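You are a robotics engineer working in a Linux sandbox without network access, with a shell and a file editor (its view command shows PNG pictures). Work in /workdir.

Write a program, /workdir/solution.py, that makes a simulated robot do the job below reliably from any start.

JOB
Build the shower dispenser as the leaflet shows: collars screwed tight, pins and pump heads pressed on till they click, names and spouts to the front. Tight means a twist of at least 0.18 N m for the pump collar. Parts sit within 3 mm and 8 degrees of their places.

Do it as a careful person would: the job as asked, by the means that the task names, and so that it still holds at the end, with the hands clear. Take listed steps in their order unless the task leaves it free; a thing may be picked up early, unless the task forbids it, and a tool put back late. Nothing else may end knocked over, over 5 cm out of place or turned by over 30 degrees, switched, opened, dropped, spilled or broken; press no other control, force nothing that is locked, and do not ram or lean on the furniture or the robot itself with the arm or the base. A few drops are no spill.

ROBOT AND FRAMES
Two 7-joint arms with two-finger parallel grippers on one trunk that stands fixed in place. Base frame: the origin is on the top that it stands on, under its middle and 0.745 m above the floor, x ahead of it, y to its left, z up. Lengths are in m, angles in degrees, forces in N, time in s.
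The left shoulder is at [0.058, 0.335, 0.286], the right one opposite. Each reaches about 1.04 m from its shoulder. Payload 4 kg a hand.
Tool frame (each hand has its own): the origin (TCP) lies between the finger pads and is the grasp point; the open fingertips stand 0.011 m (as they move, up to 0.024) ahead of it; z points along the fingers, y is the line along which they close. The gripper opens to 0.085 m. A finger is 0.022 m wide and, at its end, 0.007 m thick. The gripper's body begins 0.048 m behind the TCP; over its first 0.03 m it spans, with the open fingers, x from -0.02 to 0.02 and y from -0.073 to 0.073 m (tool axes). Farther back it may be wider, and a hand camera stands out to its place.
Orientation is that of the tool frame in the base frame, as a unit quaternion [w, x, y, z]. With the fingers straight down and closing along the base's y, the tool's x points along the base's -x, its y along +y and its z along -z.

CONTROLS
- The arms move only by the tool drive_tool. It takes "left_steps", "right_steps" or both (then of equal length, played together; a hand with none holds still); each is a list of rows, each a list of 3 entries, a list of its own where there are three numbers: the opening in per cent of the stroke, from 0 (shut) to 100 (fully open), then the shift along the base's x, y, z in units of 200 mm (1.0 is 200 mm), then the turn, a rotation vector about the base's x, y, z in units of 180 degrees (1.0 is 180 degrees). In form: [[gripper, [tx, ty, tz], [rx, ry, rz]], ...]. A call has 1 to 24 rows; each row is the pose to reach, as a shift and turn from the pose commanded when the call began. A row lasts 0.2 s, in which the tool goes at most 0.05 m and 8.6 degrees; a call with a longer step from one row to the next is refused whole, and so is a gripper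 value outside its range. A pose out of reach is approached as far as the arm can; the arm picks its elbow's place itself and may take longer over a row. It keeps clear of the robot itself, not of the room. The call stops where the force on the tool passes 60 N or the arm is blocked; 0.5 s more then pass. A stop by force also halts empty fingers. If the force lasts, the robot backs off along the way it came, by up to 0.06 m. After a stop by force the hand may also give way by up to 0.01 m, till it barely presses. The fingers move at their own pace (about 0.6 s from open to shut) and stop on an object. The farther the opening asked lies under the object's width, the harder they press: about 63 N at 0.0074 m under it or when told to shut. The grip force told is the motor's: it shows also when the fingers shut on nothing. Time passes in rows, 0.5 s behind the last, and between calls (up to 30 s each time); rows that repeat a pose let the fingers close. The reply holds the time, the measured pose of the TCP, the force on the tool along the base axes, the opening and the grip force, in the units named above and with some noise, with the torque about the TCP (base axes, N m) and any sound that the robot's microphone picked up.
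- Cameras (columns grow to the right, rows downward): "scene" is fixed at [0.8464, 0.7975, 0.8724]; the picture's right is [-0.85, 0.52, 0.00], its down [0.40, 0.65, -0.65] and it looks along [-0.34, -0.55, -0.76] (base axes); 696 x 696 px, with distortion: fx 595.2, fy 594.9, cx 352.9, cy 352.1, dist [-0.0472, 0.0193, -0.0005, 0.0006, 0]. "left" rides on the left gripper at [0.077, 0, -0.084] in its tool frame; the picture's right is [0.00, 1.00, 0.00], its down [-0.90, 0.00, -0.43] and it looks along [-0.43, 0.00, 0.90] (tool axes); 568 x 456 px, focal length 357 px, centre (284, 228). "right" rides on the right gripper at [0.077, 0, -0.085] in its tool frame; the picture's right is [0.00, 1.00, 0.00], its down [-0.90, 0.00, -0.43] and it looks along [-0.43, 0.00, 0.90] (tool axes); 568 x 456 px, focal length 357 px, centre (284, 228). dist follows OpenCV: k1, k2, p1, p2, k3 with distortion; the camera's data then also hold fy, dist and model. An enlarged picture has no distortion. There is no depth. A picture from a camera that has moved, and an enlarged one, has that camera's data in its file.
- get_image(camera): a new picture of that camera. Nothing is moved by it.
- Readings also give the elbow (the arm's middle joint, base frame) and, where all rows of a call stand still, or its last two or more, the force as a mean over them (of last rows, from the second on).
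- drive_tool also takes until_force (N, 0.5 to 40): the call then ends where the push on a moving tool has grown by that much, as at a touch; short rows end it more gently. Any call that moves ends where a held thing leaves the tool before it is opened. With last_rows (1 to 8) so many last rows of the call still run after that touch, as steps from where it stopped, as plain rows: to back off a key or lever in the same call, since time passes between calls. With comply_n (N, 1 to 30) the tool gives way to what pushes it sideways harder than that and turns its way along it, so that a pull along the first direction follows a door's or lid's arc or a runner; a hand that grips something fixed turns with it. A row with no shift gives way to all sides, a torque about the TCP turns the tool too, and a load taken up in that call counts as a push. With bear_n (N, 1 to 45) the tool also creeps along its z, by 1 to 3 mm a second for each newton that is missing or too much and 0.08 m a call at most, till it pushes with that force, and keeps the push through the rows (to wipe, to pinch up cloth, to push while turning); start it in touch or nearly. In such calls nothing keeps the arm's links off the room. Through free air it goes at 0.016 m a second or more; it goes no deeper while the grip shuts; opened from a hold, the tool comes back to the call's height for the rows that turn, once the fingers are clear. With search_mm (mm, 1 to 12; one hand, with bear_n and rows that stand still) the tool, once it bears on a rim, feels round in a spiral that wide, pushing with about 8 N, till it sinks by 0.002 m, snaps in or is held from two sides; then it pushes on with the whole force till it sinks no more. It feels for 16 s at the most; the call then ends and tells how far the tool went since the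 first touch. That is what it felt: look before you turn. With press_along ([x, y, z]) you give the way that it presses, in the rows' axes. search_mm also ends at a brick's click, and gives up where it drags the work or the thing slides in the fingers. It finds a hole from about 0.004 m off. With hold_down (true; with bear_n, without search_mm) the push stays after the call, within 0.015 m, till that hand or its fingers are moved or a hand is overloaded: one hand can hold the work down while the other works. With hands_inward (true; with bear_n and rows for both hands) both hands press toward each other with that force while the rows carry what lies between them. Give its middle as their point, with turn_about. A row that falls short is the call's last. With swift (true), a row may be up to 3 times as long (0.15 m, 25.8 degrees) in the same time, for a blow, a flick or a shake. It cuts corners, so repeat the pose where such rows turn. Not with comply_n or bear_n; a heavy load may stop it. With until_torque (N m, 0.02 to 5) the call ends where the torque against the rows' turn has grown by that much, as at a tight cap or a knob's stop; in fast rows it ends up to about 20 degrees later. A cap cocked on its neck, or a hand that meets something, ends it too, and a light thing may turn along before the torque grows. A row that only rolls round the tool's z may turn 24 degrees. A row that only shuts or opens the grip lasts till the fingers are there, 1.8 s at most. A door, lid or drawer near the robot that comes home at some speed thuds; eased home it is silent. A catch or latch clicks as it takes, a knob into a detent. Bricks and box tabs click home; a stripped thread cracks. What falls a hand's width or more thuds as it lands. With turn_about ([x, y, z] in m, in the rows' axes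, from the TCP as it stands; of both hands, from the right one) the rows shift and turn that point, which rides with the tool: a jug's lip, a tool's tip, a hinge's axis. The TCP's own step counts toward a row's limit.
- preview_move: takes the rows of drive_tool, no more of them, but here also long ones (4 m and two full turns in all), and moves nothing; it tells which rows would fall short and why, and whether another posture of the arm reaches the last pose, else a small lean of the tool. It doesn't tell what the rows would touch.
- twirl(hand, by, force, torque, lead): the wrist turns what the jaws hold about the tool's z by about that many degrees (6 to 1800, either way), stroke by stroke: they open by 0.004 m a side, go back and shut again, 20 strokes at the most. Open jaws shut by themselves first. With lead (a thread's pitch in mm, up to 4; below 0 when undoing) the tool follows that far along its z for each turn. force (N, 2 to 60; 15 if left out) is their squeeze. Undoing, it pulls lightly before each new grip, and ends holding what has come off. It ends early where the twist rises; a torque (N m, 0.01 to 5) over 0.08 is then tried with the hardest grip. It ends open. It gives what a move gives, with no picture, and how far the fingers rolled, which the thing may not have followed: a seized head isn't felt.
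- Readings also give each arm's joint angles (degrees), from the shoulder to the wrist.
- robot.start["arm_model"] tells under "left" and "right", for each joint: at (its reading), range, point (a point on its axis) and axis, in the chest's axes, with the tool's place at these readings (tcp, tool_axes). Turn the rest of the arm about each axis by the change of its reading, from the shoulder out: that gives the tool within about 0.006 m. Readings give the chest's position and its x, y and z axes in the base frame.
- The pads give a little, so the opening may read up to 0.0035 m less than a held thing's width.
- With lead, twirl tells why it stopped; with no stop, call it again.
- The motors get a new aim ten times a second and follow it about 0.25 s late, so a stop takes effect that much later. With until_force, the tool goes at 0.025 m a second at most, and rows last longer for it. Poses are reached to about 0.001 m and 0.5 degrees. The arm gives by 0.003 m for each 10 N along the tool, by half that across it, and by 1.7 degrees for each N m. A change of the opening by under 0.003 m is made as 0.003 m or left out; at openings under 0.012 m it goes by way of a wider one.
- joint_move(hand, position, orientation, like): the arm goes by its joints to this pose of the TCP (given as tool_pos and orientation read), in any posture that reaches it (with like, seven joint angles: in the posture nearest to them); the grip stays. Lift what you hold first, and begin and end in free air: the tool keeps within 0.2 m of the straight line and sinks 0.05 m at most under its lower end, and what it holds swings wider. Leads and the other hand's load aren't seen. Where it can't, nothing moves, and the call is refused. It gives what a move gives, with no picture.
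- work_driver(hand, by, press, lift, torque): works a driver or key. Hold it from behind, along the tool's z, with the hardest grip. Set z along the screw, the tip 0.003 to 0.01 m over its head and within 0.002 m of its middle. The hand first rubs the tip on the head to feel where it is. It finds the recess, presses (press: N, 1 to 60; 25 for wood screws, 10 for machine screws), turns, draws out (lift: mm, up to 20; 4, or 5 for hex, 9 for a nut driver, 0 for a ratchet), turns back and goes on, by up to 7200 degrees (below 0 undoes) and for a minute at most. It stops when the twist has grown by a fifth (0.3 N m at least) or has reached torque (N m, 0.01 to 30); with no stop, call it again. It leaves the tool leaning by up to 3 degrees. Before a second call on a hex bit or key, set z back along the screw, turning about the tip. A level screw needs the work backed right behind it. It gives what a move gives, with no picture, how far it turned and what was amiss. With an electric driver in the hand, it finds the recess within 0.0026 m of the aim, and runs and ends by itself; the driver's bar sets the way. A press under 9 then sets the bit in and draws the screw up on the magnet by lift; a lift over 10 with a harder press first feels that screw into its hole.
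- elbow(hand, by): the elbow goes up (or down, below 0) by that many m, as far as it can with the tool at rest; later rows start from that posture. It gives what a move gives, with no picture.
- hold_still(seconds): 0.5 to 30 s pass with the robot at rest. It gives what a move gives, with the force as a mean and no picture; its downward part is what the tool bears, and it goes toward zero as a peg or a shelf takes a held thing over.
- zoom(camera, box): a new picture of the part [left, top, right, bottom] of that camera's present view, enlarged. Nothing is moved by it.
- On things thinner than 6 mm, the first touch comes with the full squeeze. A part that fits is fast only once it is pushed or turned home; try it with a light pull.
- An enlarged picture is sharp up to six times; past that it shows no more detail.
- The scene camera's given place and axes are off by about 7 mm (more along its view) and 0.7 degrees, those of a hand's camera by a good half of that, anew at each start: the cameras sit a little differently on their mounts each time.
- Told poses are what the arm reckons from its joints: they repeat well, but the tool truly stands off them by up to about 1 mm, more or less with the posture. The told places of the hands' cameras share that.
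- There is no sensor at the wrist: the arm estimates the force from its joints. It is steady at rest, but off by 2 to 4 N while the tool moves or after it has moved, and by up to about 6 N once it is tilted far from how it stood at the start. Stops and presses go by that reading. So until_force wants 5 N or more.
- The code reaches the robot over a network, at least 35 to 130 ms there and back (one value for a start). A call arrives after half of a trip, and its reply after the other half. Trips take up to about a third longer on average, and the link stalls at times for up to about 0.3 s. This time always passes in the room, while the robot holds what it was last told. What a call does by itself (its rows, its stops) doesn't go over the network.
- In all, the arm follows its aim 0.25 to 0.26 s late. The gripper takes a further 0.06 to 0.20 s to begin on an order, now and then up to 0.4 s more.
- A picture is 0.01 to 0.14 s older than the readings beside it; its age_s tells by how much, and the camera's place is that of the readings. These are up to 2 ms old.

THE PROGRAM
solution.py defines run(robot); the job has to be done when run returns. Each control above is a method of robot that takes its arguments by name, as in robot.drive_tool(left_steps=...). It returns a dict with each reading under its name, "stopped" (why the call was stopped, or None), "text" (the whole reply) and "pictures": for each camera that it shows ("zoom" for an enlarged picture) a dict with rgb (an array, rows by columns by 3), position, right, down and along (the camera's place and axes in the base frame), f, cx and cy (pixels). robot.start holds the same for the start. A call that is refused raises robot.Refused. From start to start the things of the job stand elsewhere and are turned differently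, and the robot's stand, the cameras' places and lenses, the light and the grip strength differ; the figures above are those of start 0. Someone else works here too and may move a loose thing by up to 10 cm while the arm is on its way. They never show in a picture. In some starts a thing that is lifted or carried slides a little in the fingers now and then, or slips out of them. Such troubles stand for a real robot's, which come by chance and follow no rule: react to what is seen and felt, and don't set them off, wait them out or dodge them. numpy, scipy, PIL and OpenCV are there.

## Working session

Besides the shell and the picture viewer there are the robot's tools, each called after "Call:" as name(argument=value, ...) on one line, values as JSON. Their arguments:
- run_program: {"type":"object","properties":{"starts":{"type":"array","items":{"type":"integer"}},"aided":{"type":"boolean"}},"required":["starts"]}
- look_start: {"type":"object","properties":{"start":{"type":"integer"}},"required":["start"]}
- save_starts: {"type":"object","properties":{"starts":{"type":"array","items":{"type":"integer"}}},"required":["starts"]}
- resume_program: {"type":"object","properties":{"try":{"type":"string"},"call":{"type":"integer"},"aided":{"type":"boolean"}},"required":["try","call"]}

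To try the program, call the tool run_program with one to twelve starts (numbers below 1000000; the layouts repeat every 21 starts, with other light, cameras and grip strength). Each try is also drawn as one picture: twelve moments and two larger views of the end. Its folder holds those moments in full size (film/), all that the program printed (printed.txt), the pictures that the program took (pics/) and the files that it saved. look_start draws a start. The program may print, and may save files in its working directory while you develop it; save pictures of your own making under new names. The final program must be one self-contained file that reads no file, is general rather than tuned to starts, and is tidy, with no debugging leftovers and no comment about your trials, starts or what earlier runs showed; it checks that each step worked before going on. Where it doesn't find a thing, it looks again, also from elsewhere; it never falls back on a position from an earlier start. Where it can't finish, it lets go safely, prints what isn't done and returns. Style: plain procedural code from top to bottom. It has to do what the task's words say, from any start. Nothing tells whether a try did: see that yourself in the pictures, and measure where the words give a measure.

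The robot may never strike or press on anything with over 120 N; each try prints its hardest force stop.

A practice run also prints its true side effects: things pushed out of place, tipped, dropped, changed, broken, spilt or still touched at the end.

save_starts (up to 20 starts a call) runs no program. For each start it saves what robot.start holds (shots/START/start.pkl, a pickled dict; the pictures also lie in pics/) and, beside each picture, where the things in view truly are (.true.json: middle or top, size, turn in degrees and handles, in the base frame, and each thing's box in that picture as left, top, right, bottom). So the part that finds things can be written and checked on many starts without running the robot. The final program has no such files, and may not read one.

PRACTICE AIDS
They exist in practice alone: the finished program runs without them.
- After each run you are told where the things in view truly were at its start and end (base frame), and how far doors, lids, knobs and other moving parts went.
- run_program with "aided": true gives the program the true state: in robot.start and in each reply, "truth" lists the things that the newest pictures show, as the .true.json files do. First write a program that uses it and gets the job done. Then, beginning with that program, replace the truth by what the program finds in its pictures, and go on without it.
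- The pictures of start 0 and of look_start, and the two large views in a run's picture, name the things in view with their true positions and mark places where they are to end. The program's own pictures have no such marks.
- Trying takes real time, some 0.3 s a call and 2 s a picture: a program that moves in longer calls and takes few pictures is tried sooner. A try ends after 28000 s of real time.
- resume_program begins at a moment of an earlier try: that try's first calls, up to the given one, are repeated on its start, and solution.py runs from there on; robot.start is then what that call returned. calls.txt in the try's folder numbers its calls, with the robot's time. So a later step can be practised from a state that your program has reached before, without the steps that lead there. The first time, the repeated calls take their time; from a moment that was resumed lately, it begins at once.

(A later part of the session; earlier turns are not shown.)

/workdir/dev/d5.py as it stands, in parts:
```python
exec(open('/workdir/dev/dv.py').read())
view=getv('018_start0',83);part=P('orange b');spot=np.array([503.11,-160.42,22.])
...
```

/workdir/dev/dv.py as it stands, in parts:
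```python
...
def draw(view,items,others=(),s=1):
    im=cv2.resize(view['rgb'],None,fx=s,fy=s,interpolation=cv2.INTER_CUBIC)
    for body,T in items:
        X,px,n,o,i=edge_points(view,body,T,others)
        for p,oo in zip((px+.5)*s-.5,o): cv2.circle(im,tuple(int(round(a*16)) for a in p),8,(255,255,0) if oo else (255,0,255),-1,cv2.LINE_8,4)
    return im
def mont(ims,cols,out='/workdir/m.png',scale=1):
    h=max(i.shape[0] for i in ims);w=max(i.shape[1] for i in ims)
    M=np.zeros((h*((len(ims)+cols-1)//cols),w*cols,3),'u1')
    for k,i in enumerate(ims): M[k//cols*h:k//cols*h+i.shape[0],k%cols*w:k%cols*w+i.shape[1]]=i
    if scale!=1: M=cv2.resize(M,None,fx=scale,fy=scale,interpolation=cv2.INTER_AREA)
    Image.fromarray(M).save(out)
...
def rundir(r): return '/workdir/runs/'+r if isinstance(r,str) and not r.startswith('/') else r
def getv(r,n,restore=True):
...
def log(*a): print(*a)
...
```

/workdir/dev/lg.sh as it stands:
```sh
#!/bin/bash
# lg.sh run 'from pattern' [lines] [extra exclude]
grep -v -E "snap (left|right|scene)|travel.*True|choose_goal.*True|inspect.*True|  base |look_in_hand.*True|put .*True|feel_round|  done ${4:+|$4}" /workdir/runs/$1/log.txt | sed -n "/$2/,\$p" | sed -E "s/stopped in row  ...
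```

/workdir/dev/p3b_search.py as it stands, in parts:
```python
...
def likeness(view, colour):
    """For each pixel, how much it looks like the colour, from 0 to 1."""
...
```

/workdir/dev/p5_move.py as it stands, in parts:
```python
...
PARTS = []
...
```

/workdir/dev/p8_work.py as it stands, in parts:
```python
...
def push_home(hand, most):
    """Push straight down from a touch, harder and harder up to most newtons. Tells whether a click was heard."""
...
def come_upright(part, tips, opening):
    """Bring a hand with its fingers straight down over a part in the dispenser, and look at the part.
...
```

```bash
cd /workdir; cat > dev/odd.sh <<'E'
#!/bin/bash
# odd.sh run : only unusual lines
dev/lg.sh $1 '===== drip trough' 2000 "inspected (0.[89]|1.0)|take .*True|stroke|  plan .*False|FORCE|force on the tool changed|'snap'|push_home.*True|come_upright.*(left|right)|tighten|measured .* (0.[89]|1.0)|MOVED twirl|  press " | awk '{ if ($0 ~ /MOVED/) { n=split($0,a,/[][]/); split(a[2],p," "); split(a[4],q," "); d=sqrt((p[1]-q[1])^2+(p[2]-q[2])^2+(p[3]-q[3])^2); if (d<'${3:-12}') next } ; if ($0 ~ / short /) next; if ($0 ~ /=====/) {h=$0; next}; if (h) {print h; h=""}; print }' | cut -c1-140 | head -${2:-80}
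E
chmod +x dev/odd.sh; dev/odd.sh 019_start6 150
```

```text
 224 289.5 ===== orange bottle
 224 289.5 plan orange bottle ('left', '4.0', 60.0, 'W[ -30.9 -459. 20.4 -179.9 0.1 108.4]', 'W[ 46.3 -240.3 32.2 179.9 0.1 60. ]', '0.0', T
 228 305.7 MOVED drive_tool refill bottle [ -30. -458. 11.] -> [ -47. -464. 11.] tilt 90 90 yaw 66.0 -26.0 in tool [ 0. -18. -168.] dist 82
 229 306.8 MOVED hold_still refill bottle [ -47. -464. 11.] -> [ -96. -480. 11.] tilt 90 90 yaw -26.0 -113.0 in tool [ -1. -51. 0.] dist 105
 230 306.8 TRUTH unknown refill bottle [ -96. -480. 11.] -113.0 90 off 69
 230 306.8 recognise orange bottle left [ 77.21 -207.86 21.93] 12 -> (0.00,None,None)
 230 306.8 inspected 0.0 way1 W[ -48.8 -408.8 10.6 -52.5 89.9 -121. ]
 232 306.8 recognise orange bottle left [ 15.42 -177.19 22. ] 30 -> (0.94,way1,W[-115.1 -432. 10.3 -66.9 89.9 -136.3])
 232 306.8 seek orange bottle left arr(15, 3) 0.72 True -> True cpu1.1
 232 306.8 inspect orange bottle left -> False cpu1.2
 232 306.8 plan orange bottle ('left', '4.8', 60.0, 'W[ -96.8 -480.7 20.1 179.9 -0. -69.4]', 'W[ 46.3 -240.3 32.2 -179.9 -0.1 -120. ]', '0.0
 238 323.6 plan orange bottle ('left', '3.8', 60.0, 'W[ -96.7 -480. 20. 179.9 -0. -69.4]', 'W[ 46.3 -240.3 32.2 -179.9 -0.1 -120. ]', '0.0',
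 407 543.0 ===== pump green bottle
 411 548.1 recognise pump green bottle left [519.61 237.16 119.97] 12 -> (0.55,way0,W[-34.6 175. 98.6 0. 0.1 43.8])
 411 548.1 recognise_anyhow pump green bottle left [519.61 237.16 119.97] -> (0.65,way-1,W[-35. 173. 95.5 4.1 10.7 119.9]) cpu3.5
 411 548.1 inspected 0.65 way-1 W[-35. 173. 95.5 4.1 10.7 119.9]
 412 548.1 TRUTH unknown dosing pump [-35. 176. 67.] 45.0 0 off 82
 413 548.1 recognise pump green bottle left [476.93 208.7 23.34] 30 -> (0.00,None,None)
 414 548.1 recognise_anyhow pump green bottle left [501.69 114.45 47.53] -> (0.68,way-1,W[ 61.4 94.7 44.3 -178.3 44.1 135.6]) cpu5.4
 415 548.1 recognise_anyhow pump green bottle left [507.73 170.63 112.91] -> (0.70,way-1,W[ 37.4 113.8 103.3 10.2 38.6 105.9]) cpu4.7
 416 548.1 recognise_anyhow pump green bottle left [478.5 75.9 54.45] -> (0.65,way-1,W[ 40.3 61.1 53.5 -160.7 42.1 117.7]) cpu6.4
 416 548.1 seek pump green bottle left arr(15, 3) 0.72 True -> False cpu19.0
 417 548.1 review pump orange bottle 0.06 (0.75, 0.33)
 417 548.1 seek pump orange bottle left arr(9, 3) -> False cpu1.3
 420 579.0 TRUTH unknown dosing pump [-35. 258. 67.] 45.0 0 off 82
 421 579.0 recognise pump orange bottle scene [577.88 294.36 120. ] 30 -> (0.97,way0,W[-35.3 257.5 98.7 0.2 -0.1 45. ])
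 421 579.0 seek pump orange bottle scene arr(28, 3) 0.72 False -> True cpu1.2
 421 579.0 survey (pump orange bottle) -> None cpu1.3
 424 586.1 recognise pump green bottle left [519.08 237.16 116.64] 12 -> (0.55,way0,W[-34.7 175.1 98.5 0.2 0.1 46.6])
 424 586.1 recognise_anyhow pump green bottle left [519.08 237.16 116.64] -> (0.68,way-1,W[-36.8 173.9 94.6 -9. 10.7 -14.5]) cpu3.4
 424 586.1 inspected 0.68 way-1 W[-36.8 173.9 94.6 -9. 10.7 -14.5]
 426 586.1 recognise pump green bottle left [528.78 154.46 117.79] 30 -> (0.00,None,None)
 427 586.1 recognise pump green bottle left [381.87 155.3 117.9 ] 30 -> (0.00,None,None)
 428 586.1 recognise_anyhow pump green bottle left [437.54 349.53 11.34] -> (0.00,None,None) cpu1.9
 429 586.1 recognise_anyhow pump green bottle left [518.68 145.53 90.99] -> (0.58,way-1,W[ 32.1 107.7 80.3 -173.8 -1.8 -177.2]) cpu5.7
 430 586.1 recognise_anyhow pump green bottle left [267.67 124.93 25.5 ] -> (0.58,way-1,W[-130.5 -75.1 35.6 157.1 43.9 16.9]) cpu4.0
 430 586.1 seek pump green bottle left arr(15, 3) 0.72 True -> False cpu14.1
 431 586.1 review pump orange bottle 0.50 (0.48, 0.55)
 434 610.0 recognise pump green bottle left [519.55 236.71 115.66] 12 -> (0.54,way0,W[-34.5 175.4 98.5 0.2 0. 43.1])
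 434 610.0 recognise_anyhow pump green bottle left [519.55 236.71 115.66] -> (0.63,way-1,W[-36.9 177.2 92.5 13.3 13.5 10.6]) cpu3.7
 434 610.0 inspected 0.62 way-1 W[-36.9 177.2 92.5 13.3 13.5 10.6]
 436 610.0 recognise pump green bottle left [519.55 236.71 120. ] 30 -> (0.52,way0,W[-34.5 175.4 98.5 0.2 0. 43.3])
 437 610.0 recognise_anyhow pump green bottle left [582.13 360.94 23.34] -> (0.00,None,None) cpu2.1
 438 610.0 recognise_anyhow pump green bottle left [510.38 275.48 23.4 ] -> (0.56,way-1,W[ -59.6 198.1 29.6 -167.9 26.7 -22.2]) cpu3.8
 439 610.0 recognise_anyhow pump green bottle left [364.5 344.34 11.34] -> (0.22,way-1,W[-175.3 132.4 16.3 178.3 13.8 -14.7]) cpu1.1
 439 610.0 seek pump green bottle left arr(15, 3) 0.72 True -> False cpu9.3
 443 629.7 recognise pump green bottle left [520.1 236.69 113.37] 12 -> (0.50,way0,W[-34.7 175.4 98.5 0.2 -0. 43.9])
 443 629.7 recognise_anyhow pump green bottle left [520.1 236.69 113.37] -> (0.68,way-1,W[-36.1 176.4 94.9 4. 12.4 -14.7]) cpu3.7
 443 629.7 inspected 0.68 way-1 W[-36.1 176.4 94.9 4. 12.4 -14.7]
 445 629.7 recognise pump green bottle left [520.1 236.69 120. ] 30 -> (0.56,way0,W[-34.6 175.3 98.5 0.2 0. 43.2])
 446 629.7 recognise pump green bottle left [515.36 274.64 23.34] 30 -> (0.55,way0,W[-34.6 175.3 98.5 0.2 0. 44.2])
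 447 629.7 recognise_anyhow pump green bottle left [452.78 379.89 11.34] -> (0.05,way-1,W[-151.2 201.5 15.5 178.6 30.9 -14.7]) cpu1.8
 448 629.7 recognise_anyhow pump green bottle left [531.96 401.23 11.34] -> (0.00,None,None) cpu1.8
 449 629.7 recognise_anyhow pump green bottle left [515.36 274.64 23.34] -> (0.65,way-1,W[-56. 192.6 31.7 176.1 14.4 -55.1]) cpu3.7
 449 629.7 seek pump green bottle left arr(15, 3) 0.72 True -> False cpu10.5
 450 629.7 review pump orange bottle 0.41 (0.42, 0.76)
 450 629.7 review pump blue bottle 0.47 (0.58, 0.17)
 453 648.3 recognise pump green bottle left [520.05 236.56 116.01] 12 -> (0.56,way0,W[-34.8 175.1 98.4 0.2 -0. 44.8])
 453 648.3 recognise_anyhow pump green bottle left [520.05 236.56 116.01] -> (0.43,way-1,W[-38.5 179. 91.5 -3.1 20.2 -59.4]) cpu2.2
 453 648.3 inspected 0.55 way0 W[-34.8 175.1 98.4 0.2 -0. 44.8]
 455 648.3 recognise pump green bottle left [520.05 236.56 120. ] 30 -> (0.58,way0,W[-34.8 175.2 98.4 0.2 0. 44.6]) cpu1.0
 456 648.3 recognise_anyhow pump green bottle left [438.51 398.73 11.34] -> (0.00,None,None) cpu1.9
 457 648.3 recognise_anyhow pump green bottle left [527.17 401.1 11.34] -> (0.00,None,None) cpu1.7
 458 648.3 recognise_anyhow pump green bottle left [460.03 140.99 132.98] -> (0.78,way-1,W[ -3.9 103. 103.3 -2.3 30.6 -11.3]) cpu3.9
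 458 648.3 seek pump green bottle left arr(15, 3) 0.72 True -> True cpu10.4
 458 648.3 inspect pump green bottle left -> False cpu13.1
 461 665.9 recognise pump green bottle left [493.29 160.18 123.34] 12 -> (0.00,None,None)
 461 665.9 recognise_anyhow pump green bottle left [493.29 160.18 123.34] -> (0.80,way-1,W[ 17. 69.3 136.9 -174.9 23.1 18.6]) cpu3.5
 462 665.9 plan pump green bottle ('left', '9.7', 28.0, 'W[ -3.8 77.7 136.7 -165.3 38.3 167.3]', 'W[ 0. -237.1 32.2 -180. -34.8 60. ]', '0.0
 465 683.0 recognise pump green bottle left [477.77 128.25 139.18] 12 -> (0.00,None,None)
 465 683.0 inspected 0.19 way-1 W[ 16.5 66.5 137.2 177.1 21.8 5.9]
 467 683.0 recognise pump green bottle left [521.22 235.83 120. ] 30 -> (0.82,way0,W[-34.9 175.3 98.5 0. -0. 45.6])
 467 683.0 seek pump green bottle left arr(15, 3) 0.72 True -> True
 467 683.0 inspect pump green bottle left -> False
 467 683.0 plan pump green bottle ('left', '9.9', 28.0, 'W[-29.8 156.9 119.8 180. -45.1 105.6]', 'W[ 6.7 -225.5 31.5 -180. 40.2 60. ]', '0.0
 470 694.7 recognise pump green bottle left [519.62 237.14 119.93] 12 -> (0.44,way0,W[-34.6 174.8 98.6 0.2 -0. 46.7])
 470 694.7 recognise_anyhow pump green bottle left [519.62 237.14 119.93] -> (0.72,way-1,W[-35.3 177.1 94.6 4.6 13.4 -44.9]) cpu3.3
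 470 694.7 inspected 0.72 way-1 W[-35.3 177.1 94.6 4.6 13.4 -44.9]
 471 694.7 review pump orange bottle 0.44 (0.62, 0.54)
 471 694.7 plan pump green bottle ('left', '9.2', 28.0, 'W[ -41.2 189. 119.8 -180. -30.8 -64.1]', 'W[ 6.7 -225.5 31.5 -180. 40.2 60. ]', '0.
 474 715.9 recognise pump green bottle left [519.76 236.33 115.63] 12 -> (0.32,way1,W[-30.3 151.1 11.1 -0.1 83.9 85.7])
 474 715.9 recognise_anyhow pump green bottle left [519.76 236.33 115.63] -> (0.84,way-1,W[ -34.6 175.4 96.7 0.4 -1. -109.7]) cpu3.3
 475 715.9 plan pump green bottle ('left', '9.8', 28.0, 'W[-22.2 161.2 118.2 179.1 44.2 -50.3]', 'W[ 6.7 -225.5 31.5 180. -40.2 -120. ]', '0
 480 733.2 recognise pump green bottle left [520.04 237.07 118.07] 12 -> (0.68,way0,W[-34.9 175.7 98.3 0.1 0. 45.8])
 480 733.2 recognise_anyhow pump green bottle left [520.04 237.07 118.07] -> (0.54,way-1,W[ -37. 175.3 98.5 -5.4 -6.4 -134.8]) cpu5.8
 480 733.2 inspected 0.68 way0 W[-34.9 175.7 98.3 0.1 0. 45.8]
 482 733.2 recognise pump green bottle left [520.04 234.65 120. ] 30 -> (0.70,way0,W[-35.1 175.9 98.4 0.1 -0. 45.4])
 483 733.2 recognise pump green bottle left [514.55 175.81 117.79] 30 -> (0.22,way1,W[-134.8 274.1 -0.8 0. 85.6 -41.5])
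 484 733.2 recognise_anyhow pump green bottle left [514.55 175.81 117.79] -> (0.60,way-1,W[ 2.6 97.1 99.3 -0.6 54.1 -30.7]) cpu5.0
 485 733.2 recognise_anyhow pump green bottle left [620.52 361.94 36.06] -> (0.26,way-1,W[-58.4 345.1 34.3 178.7 49. -59.8]) cpu2.0
 486 733.2 recognise_anyhow pump green bottle left [506.63 135.21 113.66] -> (0.59,way-1,W[ 2.1 97.5 98.9 -0.1 54.3 -29.8]) cpu4.5
 486 733.2 seek pump green bottle left arr(15, 3) 0.72 True -> False cpu14.7
 487 733.2 review pump orange bottle 0.58 (2.07, 0.35)
 487 733.2 review pump blue bottle 0.69 (2.16, 0.59)
 487 733.2 plan pump green bottle ('left', '9.8', 28.0, 'W[-29.7 157.3 119.5 179.9 45.1 -74.3]', 'W[ 6.7 -225.5 31.5 180. -40.2 -120. ]', '0
 490 762.8 recognise pump green bottle left [519.92 237.42 119.71] 12 -> (0.47,way0,W[-34.5 175.3 98.5 0.1 -0.1 46.2])
 490 762.8 recognise_anyhow pump green bottle left [519.92 237.42 119.71] -> (0.65,way-1,W[-34.3 174.1 98.6 2.1 -0.8 165.5]) cpu5.9
 490 762.8 inspected 0.64 way-1 W[-34.3 174.1 98.6 2.1 -0.8 165.5]
 492 762.8 recognise pump green bottle left [497.95 201.89 117.79] 30 -> (0.40,way1,W[-100.9 359.9 -0.7 0.3 84.6 -74.2])
 493 762.8 recognise pump green bottle left [589.6 390.11 23.34] 30 -> (0.41,way0,W[-34.5 175.2 98.5 0.1 -0. 45.4])
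 494 762.8 recognise_anyhow pump green bottle left [497.95 201.89 117.79] -> (0.54,way-1,W[-34.4 175. 98. -2.8 11. 45.6]) cpu5.5
 495 762.8 recognise_anyhow pump green bottle left [600.71 411.88 11.87] -> (0.31,way-1,W[-108.6 374.1 -1.2 -106.2 89.4 -0.7]) cpu2.2
 496 762.8 recognise_anyhow pump green bottle left [522.29 277.73 23.34] -> (0.21,way-1,W[-53.7 176.8 23. 179.3 26.8 -59.8]) cpu2.7
 496 762.8 seek pump green bottle left arr(15, 3) 0.72 True -> False cpu13.5
 497 762.8 plan pump green bottle ('left', '9.6', 28.0, 'W[-28.7 156.4 120.3 177.6 43.6 -76.2]', 'W[ 6.7 -225.5 31.5 180. -40.2 -120. ]', '0
 502 795.0 travel left W[ 6.6 -225.7 71.1 180. -40.2 -120. ] pump green bottle -> False cpu1.1
 504 797.2 travel left W[ 5.7 -227.2 83.9 180. -36.6 -120. ] pump green bottle -> False cpu1.0
 505 797.2 travel left W[ 5.6 -227.4 84. -180. -36.2 -120.3] pump green bottle -> False cpu1.0
 506 797.2 travel left W[ 5.5 -227.5 84.1 -180. -36.1 -120.3] pump green bottle -> False cpu1.1
 507 797.2 travel left W[ 5.4 -227.8 84.1 -180. -35.7 -120.3] pump green bottle -> False cpu1.0
 508 797.2 travel left W[ 5.7 -227.2 84.7 -180. -36.4 -120.3] pump green bottle -> False cpu1.1
 509 797.2 travel left W[ 5.6 -227.4 84.8 -179.9 -36.1 -120.4] pump green bottle -> False cpu1.0
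 510 797.2 travel left W[ 5.6 -227.4 84.8 -179.9 -36. -120.3] pump green bottle -> False cpu1.0
 511 797.2 travel left W[ 5.6 -227.4 84.8 -179.9 -36. -120.4] pump green bottle -> False cpu1.0
 512 797.2 travel left W[ 5.6 -227.4 84.9 -179.9 -35.9 -120.4] pump green bottle -> False cpu1.0
 513 797.2 put pump green bottle leg -> False cpu17.3
 521 825.1 recognise pump green bottle scene [519.94 237.46 120. ] 30 -> (0.78,way0,W[-34.9 175.8 98.6 0.1 0.1 46. ])
 522 825.1 recognise pump green bottle scene [410.11 -47.24 23.34] 30 -> (0.03,way0,W[ 100.5 -110.5 98.3 0. -0. 45.4])
 523 825.1 recognise pump green bottle scene [550.94 98.33 23.34] 30 -> (0.00,None,None)
 524 825.1 recognise pump green bottle scene [780.43 124.41 11.34] 30 -> (0.32,way1,W[215.5 293.8 -0.8 0.1 85.7 -88.3])
 525 825.1 recognise pump green bottle scene [274.03 126.78 23.34] 30 -> (0.00,None,None)
 526 825.1 recognise pump green bottle scene [694.14 34.3 23.34] 30 -> (0.08,way1,W[218.1 167.7 11.1 0.1 85.3 88.8])
 527 825.1 recognise_anyhow pump green bottle scene [411.05 -49.4 32.02] -> (0.65,way-1,W[ 84.7 -94. 30.5 -17.7 89. -107.5]) cpu6.4
 528 825.1 recognise_anyhow pump green bottle scene [551.1 92.37 40.32] -> (0.53,way-1,W[ 86. 95.3 39. 178.4 13.6 -149.5]) cpu6.4
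 529 825.1 recognise_anyhow pump green bottle scene [780.43 124.41 11.34] -> (0.24,way-1,W[ 215.2 294.1 16.1 -178.6 32.5 75.3]) cpu2.3
 529 825.1 seek pump green bottle scene arr(28, 3) 0.72 True -> True cpu23.1
 529 825.1 survey (pump green bottle) True -> None cpu23.2
 529 825.1 find pump green bottle -> True cpu23.2
 533 855.7 recognise pump green bottle left [520. 237.39 119.98] 12 -> (0.53,way0,W[-34.8 175.3 98.6 0.1 0.2 55.6])
 533 855.7 recognise_anyhow pump green bottle left [520. 237.39 119.98] -> (0.73,way-1,W[-36.4 176.2 94.3 -4.4 13.8 -34.2]) cpu3.6
 533 855.7 inspected 0.72 way-1 W[-36.4 176.2 94.3 -4.4 13.8 -34.2]
 534 855.7 review pump orange bottle 0.45 (0.34, 1.05)
 534 855.7 review pump blue bottle 0.49 (0.30, 0.69)
 537 863.4 recognise pump green bottle left [520.43 236.6 115.33] 12 -> (0.61,way0,W[-34.6 175.7 98.5 0. 0.2 53.8])
 537 863.4 recognise_anyhow pump green bottle left [520.43 236.6 115.33] -> (0.63,way-1,W[-44.3 178.6 84.9 18. 23.6 27.2]) cpu4.0
 537 863.4 inspected 0.60 way0 W[-34.6 175.7 98.5 0. 0.2 53.8]
 539 863.4 recognise pump green bottle left [520.43 236.6 120. ] 30 -> (0.60,way0,W[-34.6 175.5 98.5 0.1 0.1 51.7]) cpu1.0
 540 863.4 recognise pump green bottle left [469.49 235.09 117.79] 30 -> (0.00,None,None)
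 541 863.4 recognise pump green bottle left [513.31 291.14 23.34] 30 -> (0.59,way0,W[-35. 175.6 98.5 0.1 0.1 52.3])
 542 863.4 recognise pump green bottle left [374.86 234.23 11.34] 30 -> (0.00,None,None)
 543 863.4 recognise_anyhow pump green bottle left [391.46 375.06 11.34] -> (0.00,None,None) cpu2.0
 544 863.4 recognise_anyhow pump green bottle left [480.12 401.14 11.34] -> (0.11,way-1,W[-199.8 276.2 14.2 -177.8 32.2 -44.6]) cpu2.1
 545 863.4 recognise_anyhow pump green bottle left [409.03 291.24 34.84] -> (0.08,way-1,W[-160.1 137.7 29.3 4.2 72.4 0.3]) cpu2.0
 545 863.4 seek pump green bottle left arr(15, 3) 0.72 True -> False cpu10.4
 545 863.4 inspect pump green bottle left -> False cpu14.8
 549 884.1 recognise pump green bottle scene [519.94 237.46 120. ] 30 -> (0.78,way0,W[-34.9 175.8 98.6 0.1 0.1 46. ])
 550 884.1 recognise pump green bottle scene [410.11 -47.24 23.34] 30 -> (0.03,way0,W[ 87.4 -109.5 98.3 0. -0. 45.2])
 551 884.1 recognise pump green bottle scene [550.94 98.33 23.34] 30 -> (0.00,None,None)
 552 884.1 recognise pump green bottle scene [780.43 124.41 11.34] 30 -> (0.32,way1,W[215.5 293.8 -0.8 0.1 85.7 -88.3])
 553 884.1 recognise pump green bottle scene [274.03 126.78 23.34] 30 -> (0.00,None,None)
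```

```bash
cd /workdir; sed -i 's/|  press "/|  press |recognise|seek|survey"/' dev/odd.sh; dev/odd.sh 019_start6 400 | sed -n '/ 5[6-9][0-9] /,$p' | grep -v review | head -70; echo; echo START9; dev/odd.sh 019_start9 70
```

```text
 560 912.7 inspected 0.74 way-1 W[-36.3 176. 94.1 -0. 14.5 -14.7]
 566 925.4 travel left W[ -2. -58.6 264.5 -180. -15. -60. ] pump green bottle -> False
 568 927.1 TRUTH unknown dosing pump [-35. 176. 90.] 44.0 0 off 9
 568 927.1 travel left W[ -5.1 -53.2 277.7 -180. -19.1 -60. ] pump green bottle -> False
 569 927.1 travel left W[ -4.3 -54.5 280. 180. -16.6 -60. ] pump green bottle -> False
 570 927.1 travel left W[ -4.5 -54.1 279.9 179.9 -17. -60. ] pump green bottle -> False
 571 927.1 travel left W[ -4.7 -53.7 279.8 179.9 -17.3 -59.9] pump green bottle -> False
 572 927.1 travel left W[ 1.2 -234.7 176.5 180. 0. -134.7] pump green bottle -> False
 573 927.1 TRUTH unknown dosing pump [-35. 176. 89.] 44.0 0 off 19
 573 927.1 travel left W[ 1.3 -234.6 176.6 179.9 -0.3 -134.7] pump green bottle -> False
 574 927.1 travel left W[ 1.4 -234.4 176.6 179.9 -0.7 -134.7] pump green bottle -> False
 575 927.1 travel left W[ 1.6 -234.3 176.6 179.9 -1. -134.7] pump green bottle -> False
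 576 927.1 travel left W[ 1.7 -234.1 176.6 179.9 -1.2 -134.7] pump green bottle -> False
 577 927.1 put pump green bottle leg -> False cpu11.8
 585 951.1 find pump green bottle -> True cpu1.1
 589 960.2 inspected 0.72 way-1 W[-36.6 177.2 94.3 1.7 14.5 -34.4]
 595 972.9 travel left W[ -2.2 -58.2 264.6 -180. -15. -60. ] pump green bottle -> False
 597 974.5 travel left W[ -5.8 -52.2 277.4 -179.9 -18.8 -60. ] pump green bottle -> False
 598 974.5 travel left W[ -5.8 -52. 277.3 -180. -18.9 -60. ] pump green bottle -> False
 599 974.5 travel left W[ -5.8 -52.1 277.3 -179.9 -18.9 -60.1] pump green bottle -> False
 600 974.5 travel left W[ -5.9 -52.1 277.4 -179.8 -18.9 -60.1] pump green bottle -> False
 601 974.5 travel left W[ 2.8 -233.1 173.3 180. 0. -134.7] pump green bottle -> False
 602 974.5 travel left W[ 2.8 -233. 173.3 180. 0. -134.7] pump green bottle -> False
 603 974.5 travel left W[ 2. -233.8 172.3 179.9 5.2 -134.7] pump green bottle -> False
 604 974.5 travel left W[ 2.2 -233.8 172.3 179.8 5.1 -134.7] pump green bottle -> False
 605 974.5 travel left W[ 2.2 -233.7 172.3 179.8 4.7 -134.7] pump green bottle -> False
 606 974.5 put pump green bottle leg -> False cpu10.6
 622 996.9 find pump green bottle -> True cpu21.4
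 626 1026.9 inspected 0.70 way-1 W[-35.8 177.2 94.3 -0.4 14.6 -44.5]
 637 1049.1 travel left W[ -2. -58.7 264. -180. -15. -60. ] pump green bottle -> False
 639 1050.8 travel left W[ -5.5 -52.4 276.8 180. -19. -60. ] pump green bottle -> False
 640 1050.8 travel left W[ -5.5 -52.4 274.4 180. -15.4 -60. ] pump green bottle -> False
 641 1050.8 travel left W[ -5.5 -52.3 274.4 179.9 -15.4 -60. ] pump green bottle -> False
 642 1050.8 travel left W[ -5.5 -52.3 274.4 179.9 -15.5 -60. ] pump green bottle -> False
 643 1050.8 travel left W[ 4.6 -231.6 172. 180. 0. -134.7] pump green bottle -> False
 644 1050.8 travel left W[ 4.7 -231.6 172. 179.8 0.1 -134.7] pump green bottle -> False
 645 1050.8 travel left W[ 4.7 -231.7 172. 179.7 0.1 -134.6] pump green bottle -> False
 646 1050.8 travel left W[ 4.7 -231.7 172. 179.7 0.1 -134.6] pump green bottle -> False
 647 1050.8 travel left W[ 4.6 -231.8 172. 179.6 0.2 -134.6] pump green bottle -> False
 648 1050.8 put pump green bottle leg -> False cpu10.7
 664 1073.2 find pump green bottle -> True cpu22.4
 668 1104.0 inspected 0.72 way-1 W[-36. 177.5 93.9 -0. 15.5 -34.5]
 674 1117.0 travel left W[ -1.9 -58.8 264.7 -180. -15. -60. ] pump green bottle -> False
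 676 1118.7 travel left W[ -5.3 -52.9 277.4 180. -19. -60. ] pump green bottle -> False
 677 1118.7 travel left W[ -5.4 -52.5 277.3 179.9 -19.1 -59.9] pump green bottle -> False
 678 1118.7 travel left W[ -5.2 -52.7 276.8 179.8 -15.5 -59.9] pump green bottle -> False
 679 1118.7 travel left W[ -5.1 -52.7 276.8 179.7 -15.4 -59.8] pump green bottle -> False
 680 1118.7 travel left W[ 3.8 -232.4 174.2 180. 0. -134.7] pump green bottle -> False
 681 1118.7 travel left W[ 3.7 -232.5 174.2 179.9 0.2 -134.7] pump green bottle -> False
 682 1118.7 travel left W[ 3.8 -232.4 174.2 179.8 0.1 -134.6] pump green bottle -> False
 683 1118.7 travel left W[ 3.8 -232.5 174.2 179.7 0.1 -134.6] pump green bottle -> False
 684 1118.7 travel left W[ 3.8 -232.5 174.2 179.7 0.1 -134.6] pump green bottle -> False
 685 1118.7 put pump green bottle leg -> False cpu10.4
 701 1140.6 find pump green bottle -> True cpu21.2
 705 1169.3 inspected 0.73 way-1 W[-36.2 176.4 94.4 -10.7 9.7 -64.6]
 709 1176.3 inspected 0.66 way-1 W[-44. 178.6 85.3 19.8 22.3 26.7]
 718 1176.3 plan pump green bottle ('left', '8.3', 30.0, 'W[ -62.7 184.2 89.7 -179.9 -15.5 -16.6]', 'W[ -13.1 -242.5 29.3 -179.9 40.2 30. ]'
 722 1204.0 inspected 0.22 way-1 W[-39.8 177. 81. 0.7 25.7 -15.9]
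 729 1204.0 inspect pump green bottle left -> False cpu9.4
 742 1221.1 find pump green bottle -> True cpu19.6
 742 1221.1 plan pump green bottle ('left', '10.3', 28.0, 'W[ -29.6 157.4 119.8 -179.8 -45. 105.8]', 'W[ 10.2 -229. 31.5 -179.9 40.2 30. ]',
 745 1256.3 inspected 0.73 way-1 W[-35.1 177.8 94.5 4.7 13.9 -39.1]
 746 1256.3 plan pump green bottle ('left', '9.3', 28.0, 'W[ -42.1 188.9 119.8 -180. -30.4 -58. ]', 'W[ 10.2 -229. 31.5 -179.9 40.2 30. ]', 
 750 1277.0 plan pump green bottle ('left', '10.0', 28.0, 'W[-22.8 160.7 118. 177.5 44.7 -56.3]', 'W[ 10.2 -229. 31.5 179.9 -40.2 -150. ]', 
 755 1292.9 inspected 0.62 way0 W[-34.8 175.7 98.4 0.1 0.2 47. ]
 761 1292.9 plan pump green bottle ('left', '10.0', 28.0, 'W[-29.2 157.4 119.7 179.7 45. -73.2]', 'W[ 10.2 -229. 31.5 179.9 -40.2 -150. ]', 
 764 1319.0 inspected 0.58 way-1 W[-34.7 177.3 96.9 -2.3 9.7 21.1]
 773 1319.0 inspect pump green bottle left -> False cpu17.7
 785 1342.8 find pump green bottle -> True cpu18.0
 785 1342.8 plan pump green bottle ('left', '10.2', 28.0, 'W[ -29.5 157.4 119.8 -179.8 -45. 105.8]', 'W[ 10.2 -229. 31.5 -179.9 40.2 30. ]',

START9
 83 128.1 ===== drip grid
 96 146.7 ## joint_move {'stopped': 'stopped (left hand): LEFT} [3.8, 4.1, 1.8] 0.02 0.0
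 96 146.7 MOVED joint_move drip grid [ 107. -260. 38.] -> [ 110. -195. 13.] tilt 0 0 yaw 45.0 42.0 in tool [-55. 4. 35.] dist 96
 96 146.7 travel left W[ 60.3 20. 86.1 180. 0. 90. ] drip grid -> False
 96 146.7 put drip grid leg -> False
 100 154.9 TRUTH unknown drip grid [ 110. -195. 13.] 42.0 0 off 99
 101 154.9 find drip grid -> True cpu3.1
 185 255.1 ===== blue name plate
 199 274.4 MOVED joint_move name plate [ 169. -257. 104.] -> [ 31. 62. 102.] tilt 0 0 yaw 45.0 45.0 in tool [ 0. -0. 3.] dist 32
 214 287.3 ===== green bottle
 227 306.1 MOVED drive_tool refill bottle [ -35. -257. 78.] -> [ -35. -258. 176.] tilt 0 0 yaw 45.0 45.0 in tool [0. 0. 7.] dist 33
 235 332.9 ## drive_tool {'the left tool went since the first touch': [0.00, -0.00, -0.00]} [-4.7, 0.6, 10.0] 0.04 17.9
 239 336.2 TRUTH unknown refill bottle [ -0. -59. 136.] 45.0 14 off 11
 243 344.6 ## drive_tool {'stopped': 'SANK, 'the left tool went since the first touch': [0.00, 0.00, -0.02]} [2.1, -2.2, 0.0] 0.04 18.3
 252 351.8 ===== orange bottle
 252 351.8 plan orange bottle ('left', '4.6', 60.0, 'W[-135.4 -390.4 19.8 -179.9 -0.1 16.1]', 'W[ 23.6 -222.9 32.3 -179.9 -0.1 60. ]', '0.0'
 258 372.1 plan orange bottle ('left', '3.6', 60.0, 'W[-137.9 -388.4 19.2 -179.9 -0.2 15.8]', 'W[ 23.6 -222.9 32.3 -179.9 -0.1 60. ]', '0.0'
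 431 591.0 ===== pump green bottle
 436 596.5 review pump orange bottle 0.12 (0.49, 1.65)
 439 605.1 TRUTH unknown dosing pump [-35. 258. 66.] 45.0 0 off 81
 466 641.4 ===== pump orange bottle
 470 647.2 inspected 0.75 way0 W[-34. 256.3 97.9 0. -0. 46.4]
 525 714.6 ===== pump blue bottle
 529 719.6 inspected 0.72 way0 W[-35. 173.7 97.3 -0. 0. 47.9]
 551 751.4 ===== collar green bottle
 569 782.3 ## drive_tool {'stopped': 'SANK, 'the left tool went since the first touch': [-0.00, 0.00, -0.00]} [0.7, -0.5, 0.9] 0.03 25.9
 629 916.3 ===== collar orange bottle
 629 916.3 plan collar orange bottle ('left', '14.7', 45.0, 'W[ 21.4 167.2 27.6 -179.9 30.1 44.2]', 'W[ -7.9 -233.9 25.7 -179.8 -59.9 59.9]'
 629 916.3 travel left W[ 46.7 191.6 88.2 -179.9 30.1 44.2] -> False
 629 916.3 plan collar orange bottle ('left', '25.1', 45.0, 'W[ 24.1 162.5 27.6 -180. 30.1 14.2]', 'W[ -7.9 -233.9 25.7 -179.8 -59.9 59.9]',
 629 916.3 travel left W[ 58.1 171.1 88.2 -180. 30.1 14.2] -> False
 629 916.3 plan collar orange bottle ('left', '49.1', 45.0, 'W[ 21.4 167.2 27.6 -179.9 30.1 44.2]', 'W[ -7.9 -233.9 25.7 -179.8 -59.9 59.9]'
 629 916.3 travel left W[ 46.7 191.6 88.2 -179.9 30.1 44.2] -> False
 629 916.3 plan collar orange bottle ('left', '59.5', 45.0, 'W[ 24.1 162.5 27.6 -180. 30.1 14.2]', 'W[ -7.9 -233.9 25.7 -179.8 -59.9 59.9]',
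 629 916.3 travel left W[ 58.1 171.1 88.2 -180. 30.1 14.2] -> False
 629 916.3 plan collar orange bottle ('left', '83.4', 45.0, 'W[ 21.4 167.2 27.6 -179.9 30.1 44.2]', 'W[ -7.9 -233.9 25.7 -179.8 -59.9 59.9]'
 629 916.3 travel left W[ 46.7 191.6 88.2 -179.9 30.1 44.2] -> False
 629 916.3 plan collar orange bottle ('left', '3.9', 45.0, 'W[ 15.7 153.1 29. -179.9 -0. 104.2]', 'W[ -4.4 -220.8 29.1 -180. 0.1 30. ]', '0.
 634 951.5 plan collar orange bottle ('left', '5.6', 45.0, 'W[ 14.1 152.1 31.6 -179.9 -0. 103.8]', 'W[ -6.6 -222.1 31.8 -180. 0.1 30. ]', '0
 649 977.3 plan collar orange bottle ('right', '13.1', 45.0, 'W[ 13.1 -210.6 25.4 179.9 -60.1 -149.9]', 'W[ -15.2 -217.3 28.5 -180. 29.9 -18
 657 1013.7 plan collar orange bottle ('right', '11.7', 45.0, 'W[ 9. -215.2 30.4 -180. 45.1 16.5]', 'W[ 19.3 -217.3 23.9 -180. -45.1 180. ]'
 662 1030.9 inspected 0.72 way0 W[ 3.7 -216.9 0.8 0.1 0.1 46.5]
 663 1030.9 plan collar orange bottle ('right', '11.6', 45.0, 'W[ 12.1 -214.4 30.5 -180. 45.1 16.5]', 'W[ 19.3 -217.3 23.9 -180. -45.1 180. 
 669 1046.2 REFUSED joint_move it found no way there; nothing moved
 699 1105.9 ## drive_tool {'stopped': 'SANK, 'the right tool went since the first touch': [-0.00, 0.00, -0.00]} [-1.5, -2.4, 0.6] 0.03 26.0
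 742 1187.7 ## drive_tool {'right hand out of reach, approached as far as the arm can': 'row 6 (row 6: joint 7 at its end (1 is at the shoul
 876 1528.4 ===== head blue bottle
 909 1567.5 END cpu 203.27
```

```bash
cd /workdir; echo START4; dev/odd.sh 019_start4 40; echo START16; dev/odd.sh 019_start16 30; grep -n "snap" runs/019_start6/log.txt | awk '$2>=410 && $2<=436' | head -20
```

```text
START4
 229 287.1 ===== orange bottle
 229 287.1 plan orange bottle ('left', '3.9', 60.0, 'W[ -73.8 -458.8 20. 180. -0. -92.3]', 'W[ -19.7 -329.9 32. 179.9 0. 60. ]', '0.0', True
 236 311.2 plan orange bottle ('left', '3.8', 60.0, 'W[ -72.5 -457.4 19.9 180. 0. -92.2]', 'W[ -19.7 -329.9 32. 179.9 0. 60. ]', '0.0', True
 370 487.2 ===== second pin
 370 487.2 plan second pin ('left', '3.3', 22.0, 'W[190. 194.4 27.5 179.7 1.1 70.7]', 'W[ 10.7 -200.7 26.4 -179.8 0.1 -120. ]', '0.0', True)
 376 515.3 plan second pin ('left', '3.0', 31.0, 'W[195.8 210.8 27.2 179.7 0.4 70.4]', 'W[ 1.7 -216.3 26.5 -179.8 0.1 -120. ]', '0.0', True)
 381 518.8 plan second pin ('left', '2.9', 31.0, 'W[195.7 210.9 27.2 179.7 0.3 70.4]', 'W[ 1.7 -216.3 26.5 -179.8 0.1 -120. ]', '0.0', True)
 419 583.6 push_home left 14 -> False
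 451 611.4 ===== pump green bottle
 456 617.1 review pump orange bottle 0.29 (1.25, 0.95)
 457 617.1 TRUTH unknown dosing pump [-34. 257. 66.] 45.0 0 off 82
 466 634.1 review pump orange bottle 0.43 (0.98, 1.38)
 488 662.4 ===== pump orange bottle
 492 667.8 inspected 0.74 way0 W[-35.3 256.6 97.5 -0. -0.1 48.7]
 493 667.8 review pump blue bottle 0.34 (0.75, 3.34)
 494 667.8 TRUTH unknown dosing pump [-35. 175. 66.] 45.0 0 off 82
 503 685.4 inspected 0.78 way0 W[-35.4 256.6 97.5 0.1 0.1 44.7]
 504 685.4 review pump blue bottle 0.37 (0.64, 2.08)
 526 717.0 ===== pump blue bottle
 530 722.0 inspected 0.64 way0 W[-35.1 175.5 97.9 0.1 0. 44.5]
 783 1222.8 ===== head blue bottle
 795 1238.4 take head blue bottle leg -> False
 800 1245.6 inspected 0.28 way3 W[ 79.6 351.1 12.9 -89.9 -0.1 159.3]
 802 1245.6 inspect head blue bottle left -> False cpu2.3
 833 1281.2 END cpu 176.56
START16
 110 149.9 ===== green name plate
 131 183.6 ## drive_tool {'stopped': 'SANK, 'the left tool went since the first touch': [-0.00, 0.00, 0.00]} [2.2, -2.9, 1.2] 0.00 52.7
 346 422.0 ===== second pin
 346 422.0 plan second pin ('left', '6.0', 22.0, 'W[ 206.9 272. 28.7 -180. -15.8 55.8]', 'W[ 13.1 -217.6 28.6 -180. -15. 60. ]', '0.0', True
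 352 442.7 plan second pin ('left', '6.1', 22.0, 'W[ 206.9 271.9 28.6 -180. -15. 55.8]', 'W[ 13.1 -217.6 28.6 -180. -15. 60. ]', '0.0', True
 392 500.2 push_home left 14 -> False
 503 623.0 ===== collar green bottle
 522 649.7 ## drive_tool {'stopped': 'SANK, 'the left tool went since the first touch': [-0.00, 0.00, -0.01]} [0.7, 0.3, 1.9] 0.03 54.8
 557 754.0 ===== collar orange bottle
 575 781.0 ## drive_tool {'stopped': 'SANK, 'the left tool went since the first touch': [-0.00, -0.00, -0.00]} [2.4, -0.6, 0.3] 0.03 54.7
 726 1090.9 ===== head blue bottle
 761 1129.9 END cpu 110.53
397: 411  548.1   snap left #116 f638
401: 412  548.1   snap left #117 f357
403: 413  548.1    snap left #118 f814
405: 414  548.1    snap left #119 f563
407: 415  548.1    snap left #120 f444
409: 416  548.1    snap left #121 f571
413: 417  548.1  snap left #122 f357
417: 420  579.0   snap scene #123 f928
419: 421  579.0    snap scene #124 f4976
425: 424  586.1   snap left #125 f638
429: 425  586.1   snap left #126 f357
430: 426  586.1    snap left #127 f659
432: 427  586.1    snap left #128 f743
434: 428  586.1    snap left #129 f626
436: 429  586.1    snap left #130 f546
438: 430  586.1    snap left #131 f680
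442: 431  586.1  snap left #132 f357
446: 434  610.0   snap left #133 f740
450: 435  610.0   snap left #134 f357
451: 436  610.0    snap left #135 f654
```

```bash
cd /workdir; cat > /tmp/t1.py <<'E'
exec(open('/workdir/dev/dv.py').read())
ims=[]
def sn(r,c):
    return [int(l.split('#')[1].split()[0]) for l in open(rundir(r)+'/log.txt') if ' snap ' in l and l.split()[0]==str(c)][0]
for r,n in (('019_start6',116),('019_start6',122),('019_start4',sn('019_start4',530)),('019_start9',sn('019_start9',436))):
    v=getv(r,n);items=[(p['rest']['body'],p['pose']) for p in PARTS if p['kind']=='pump' and p['pose'] is not None and p['rest']]
    ims+=[v['rgb'],draw(v,items),np.repeat((likeness(v,'wood')*255).astype('u1')[...,None],3,2)]
mont(ims,3,scale=.8)
E
python /tmp/t1.py
```

```text
(no output)
```

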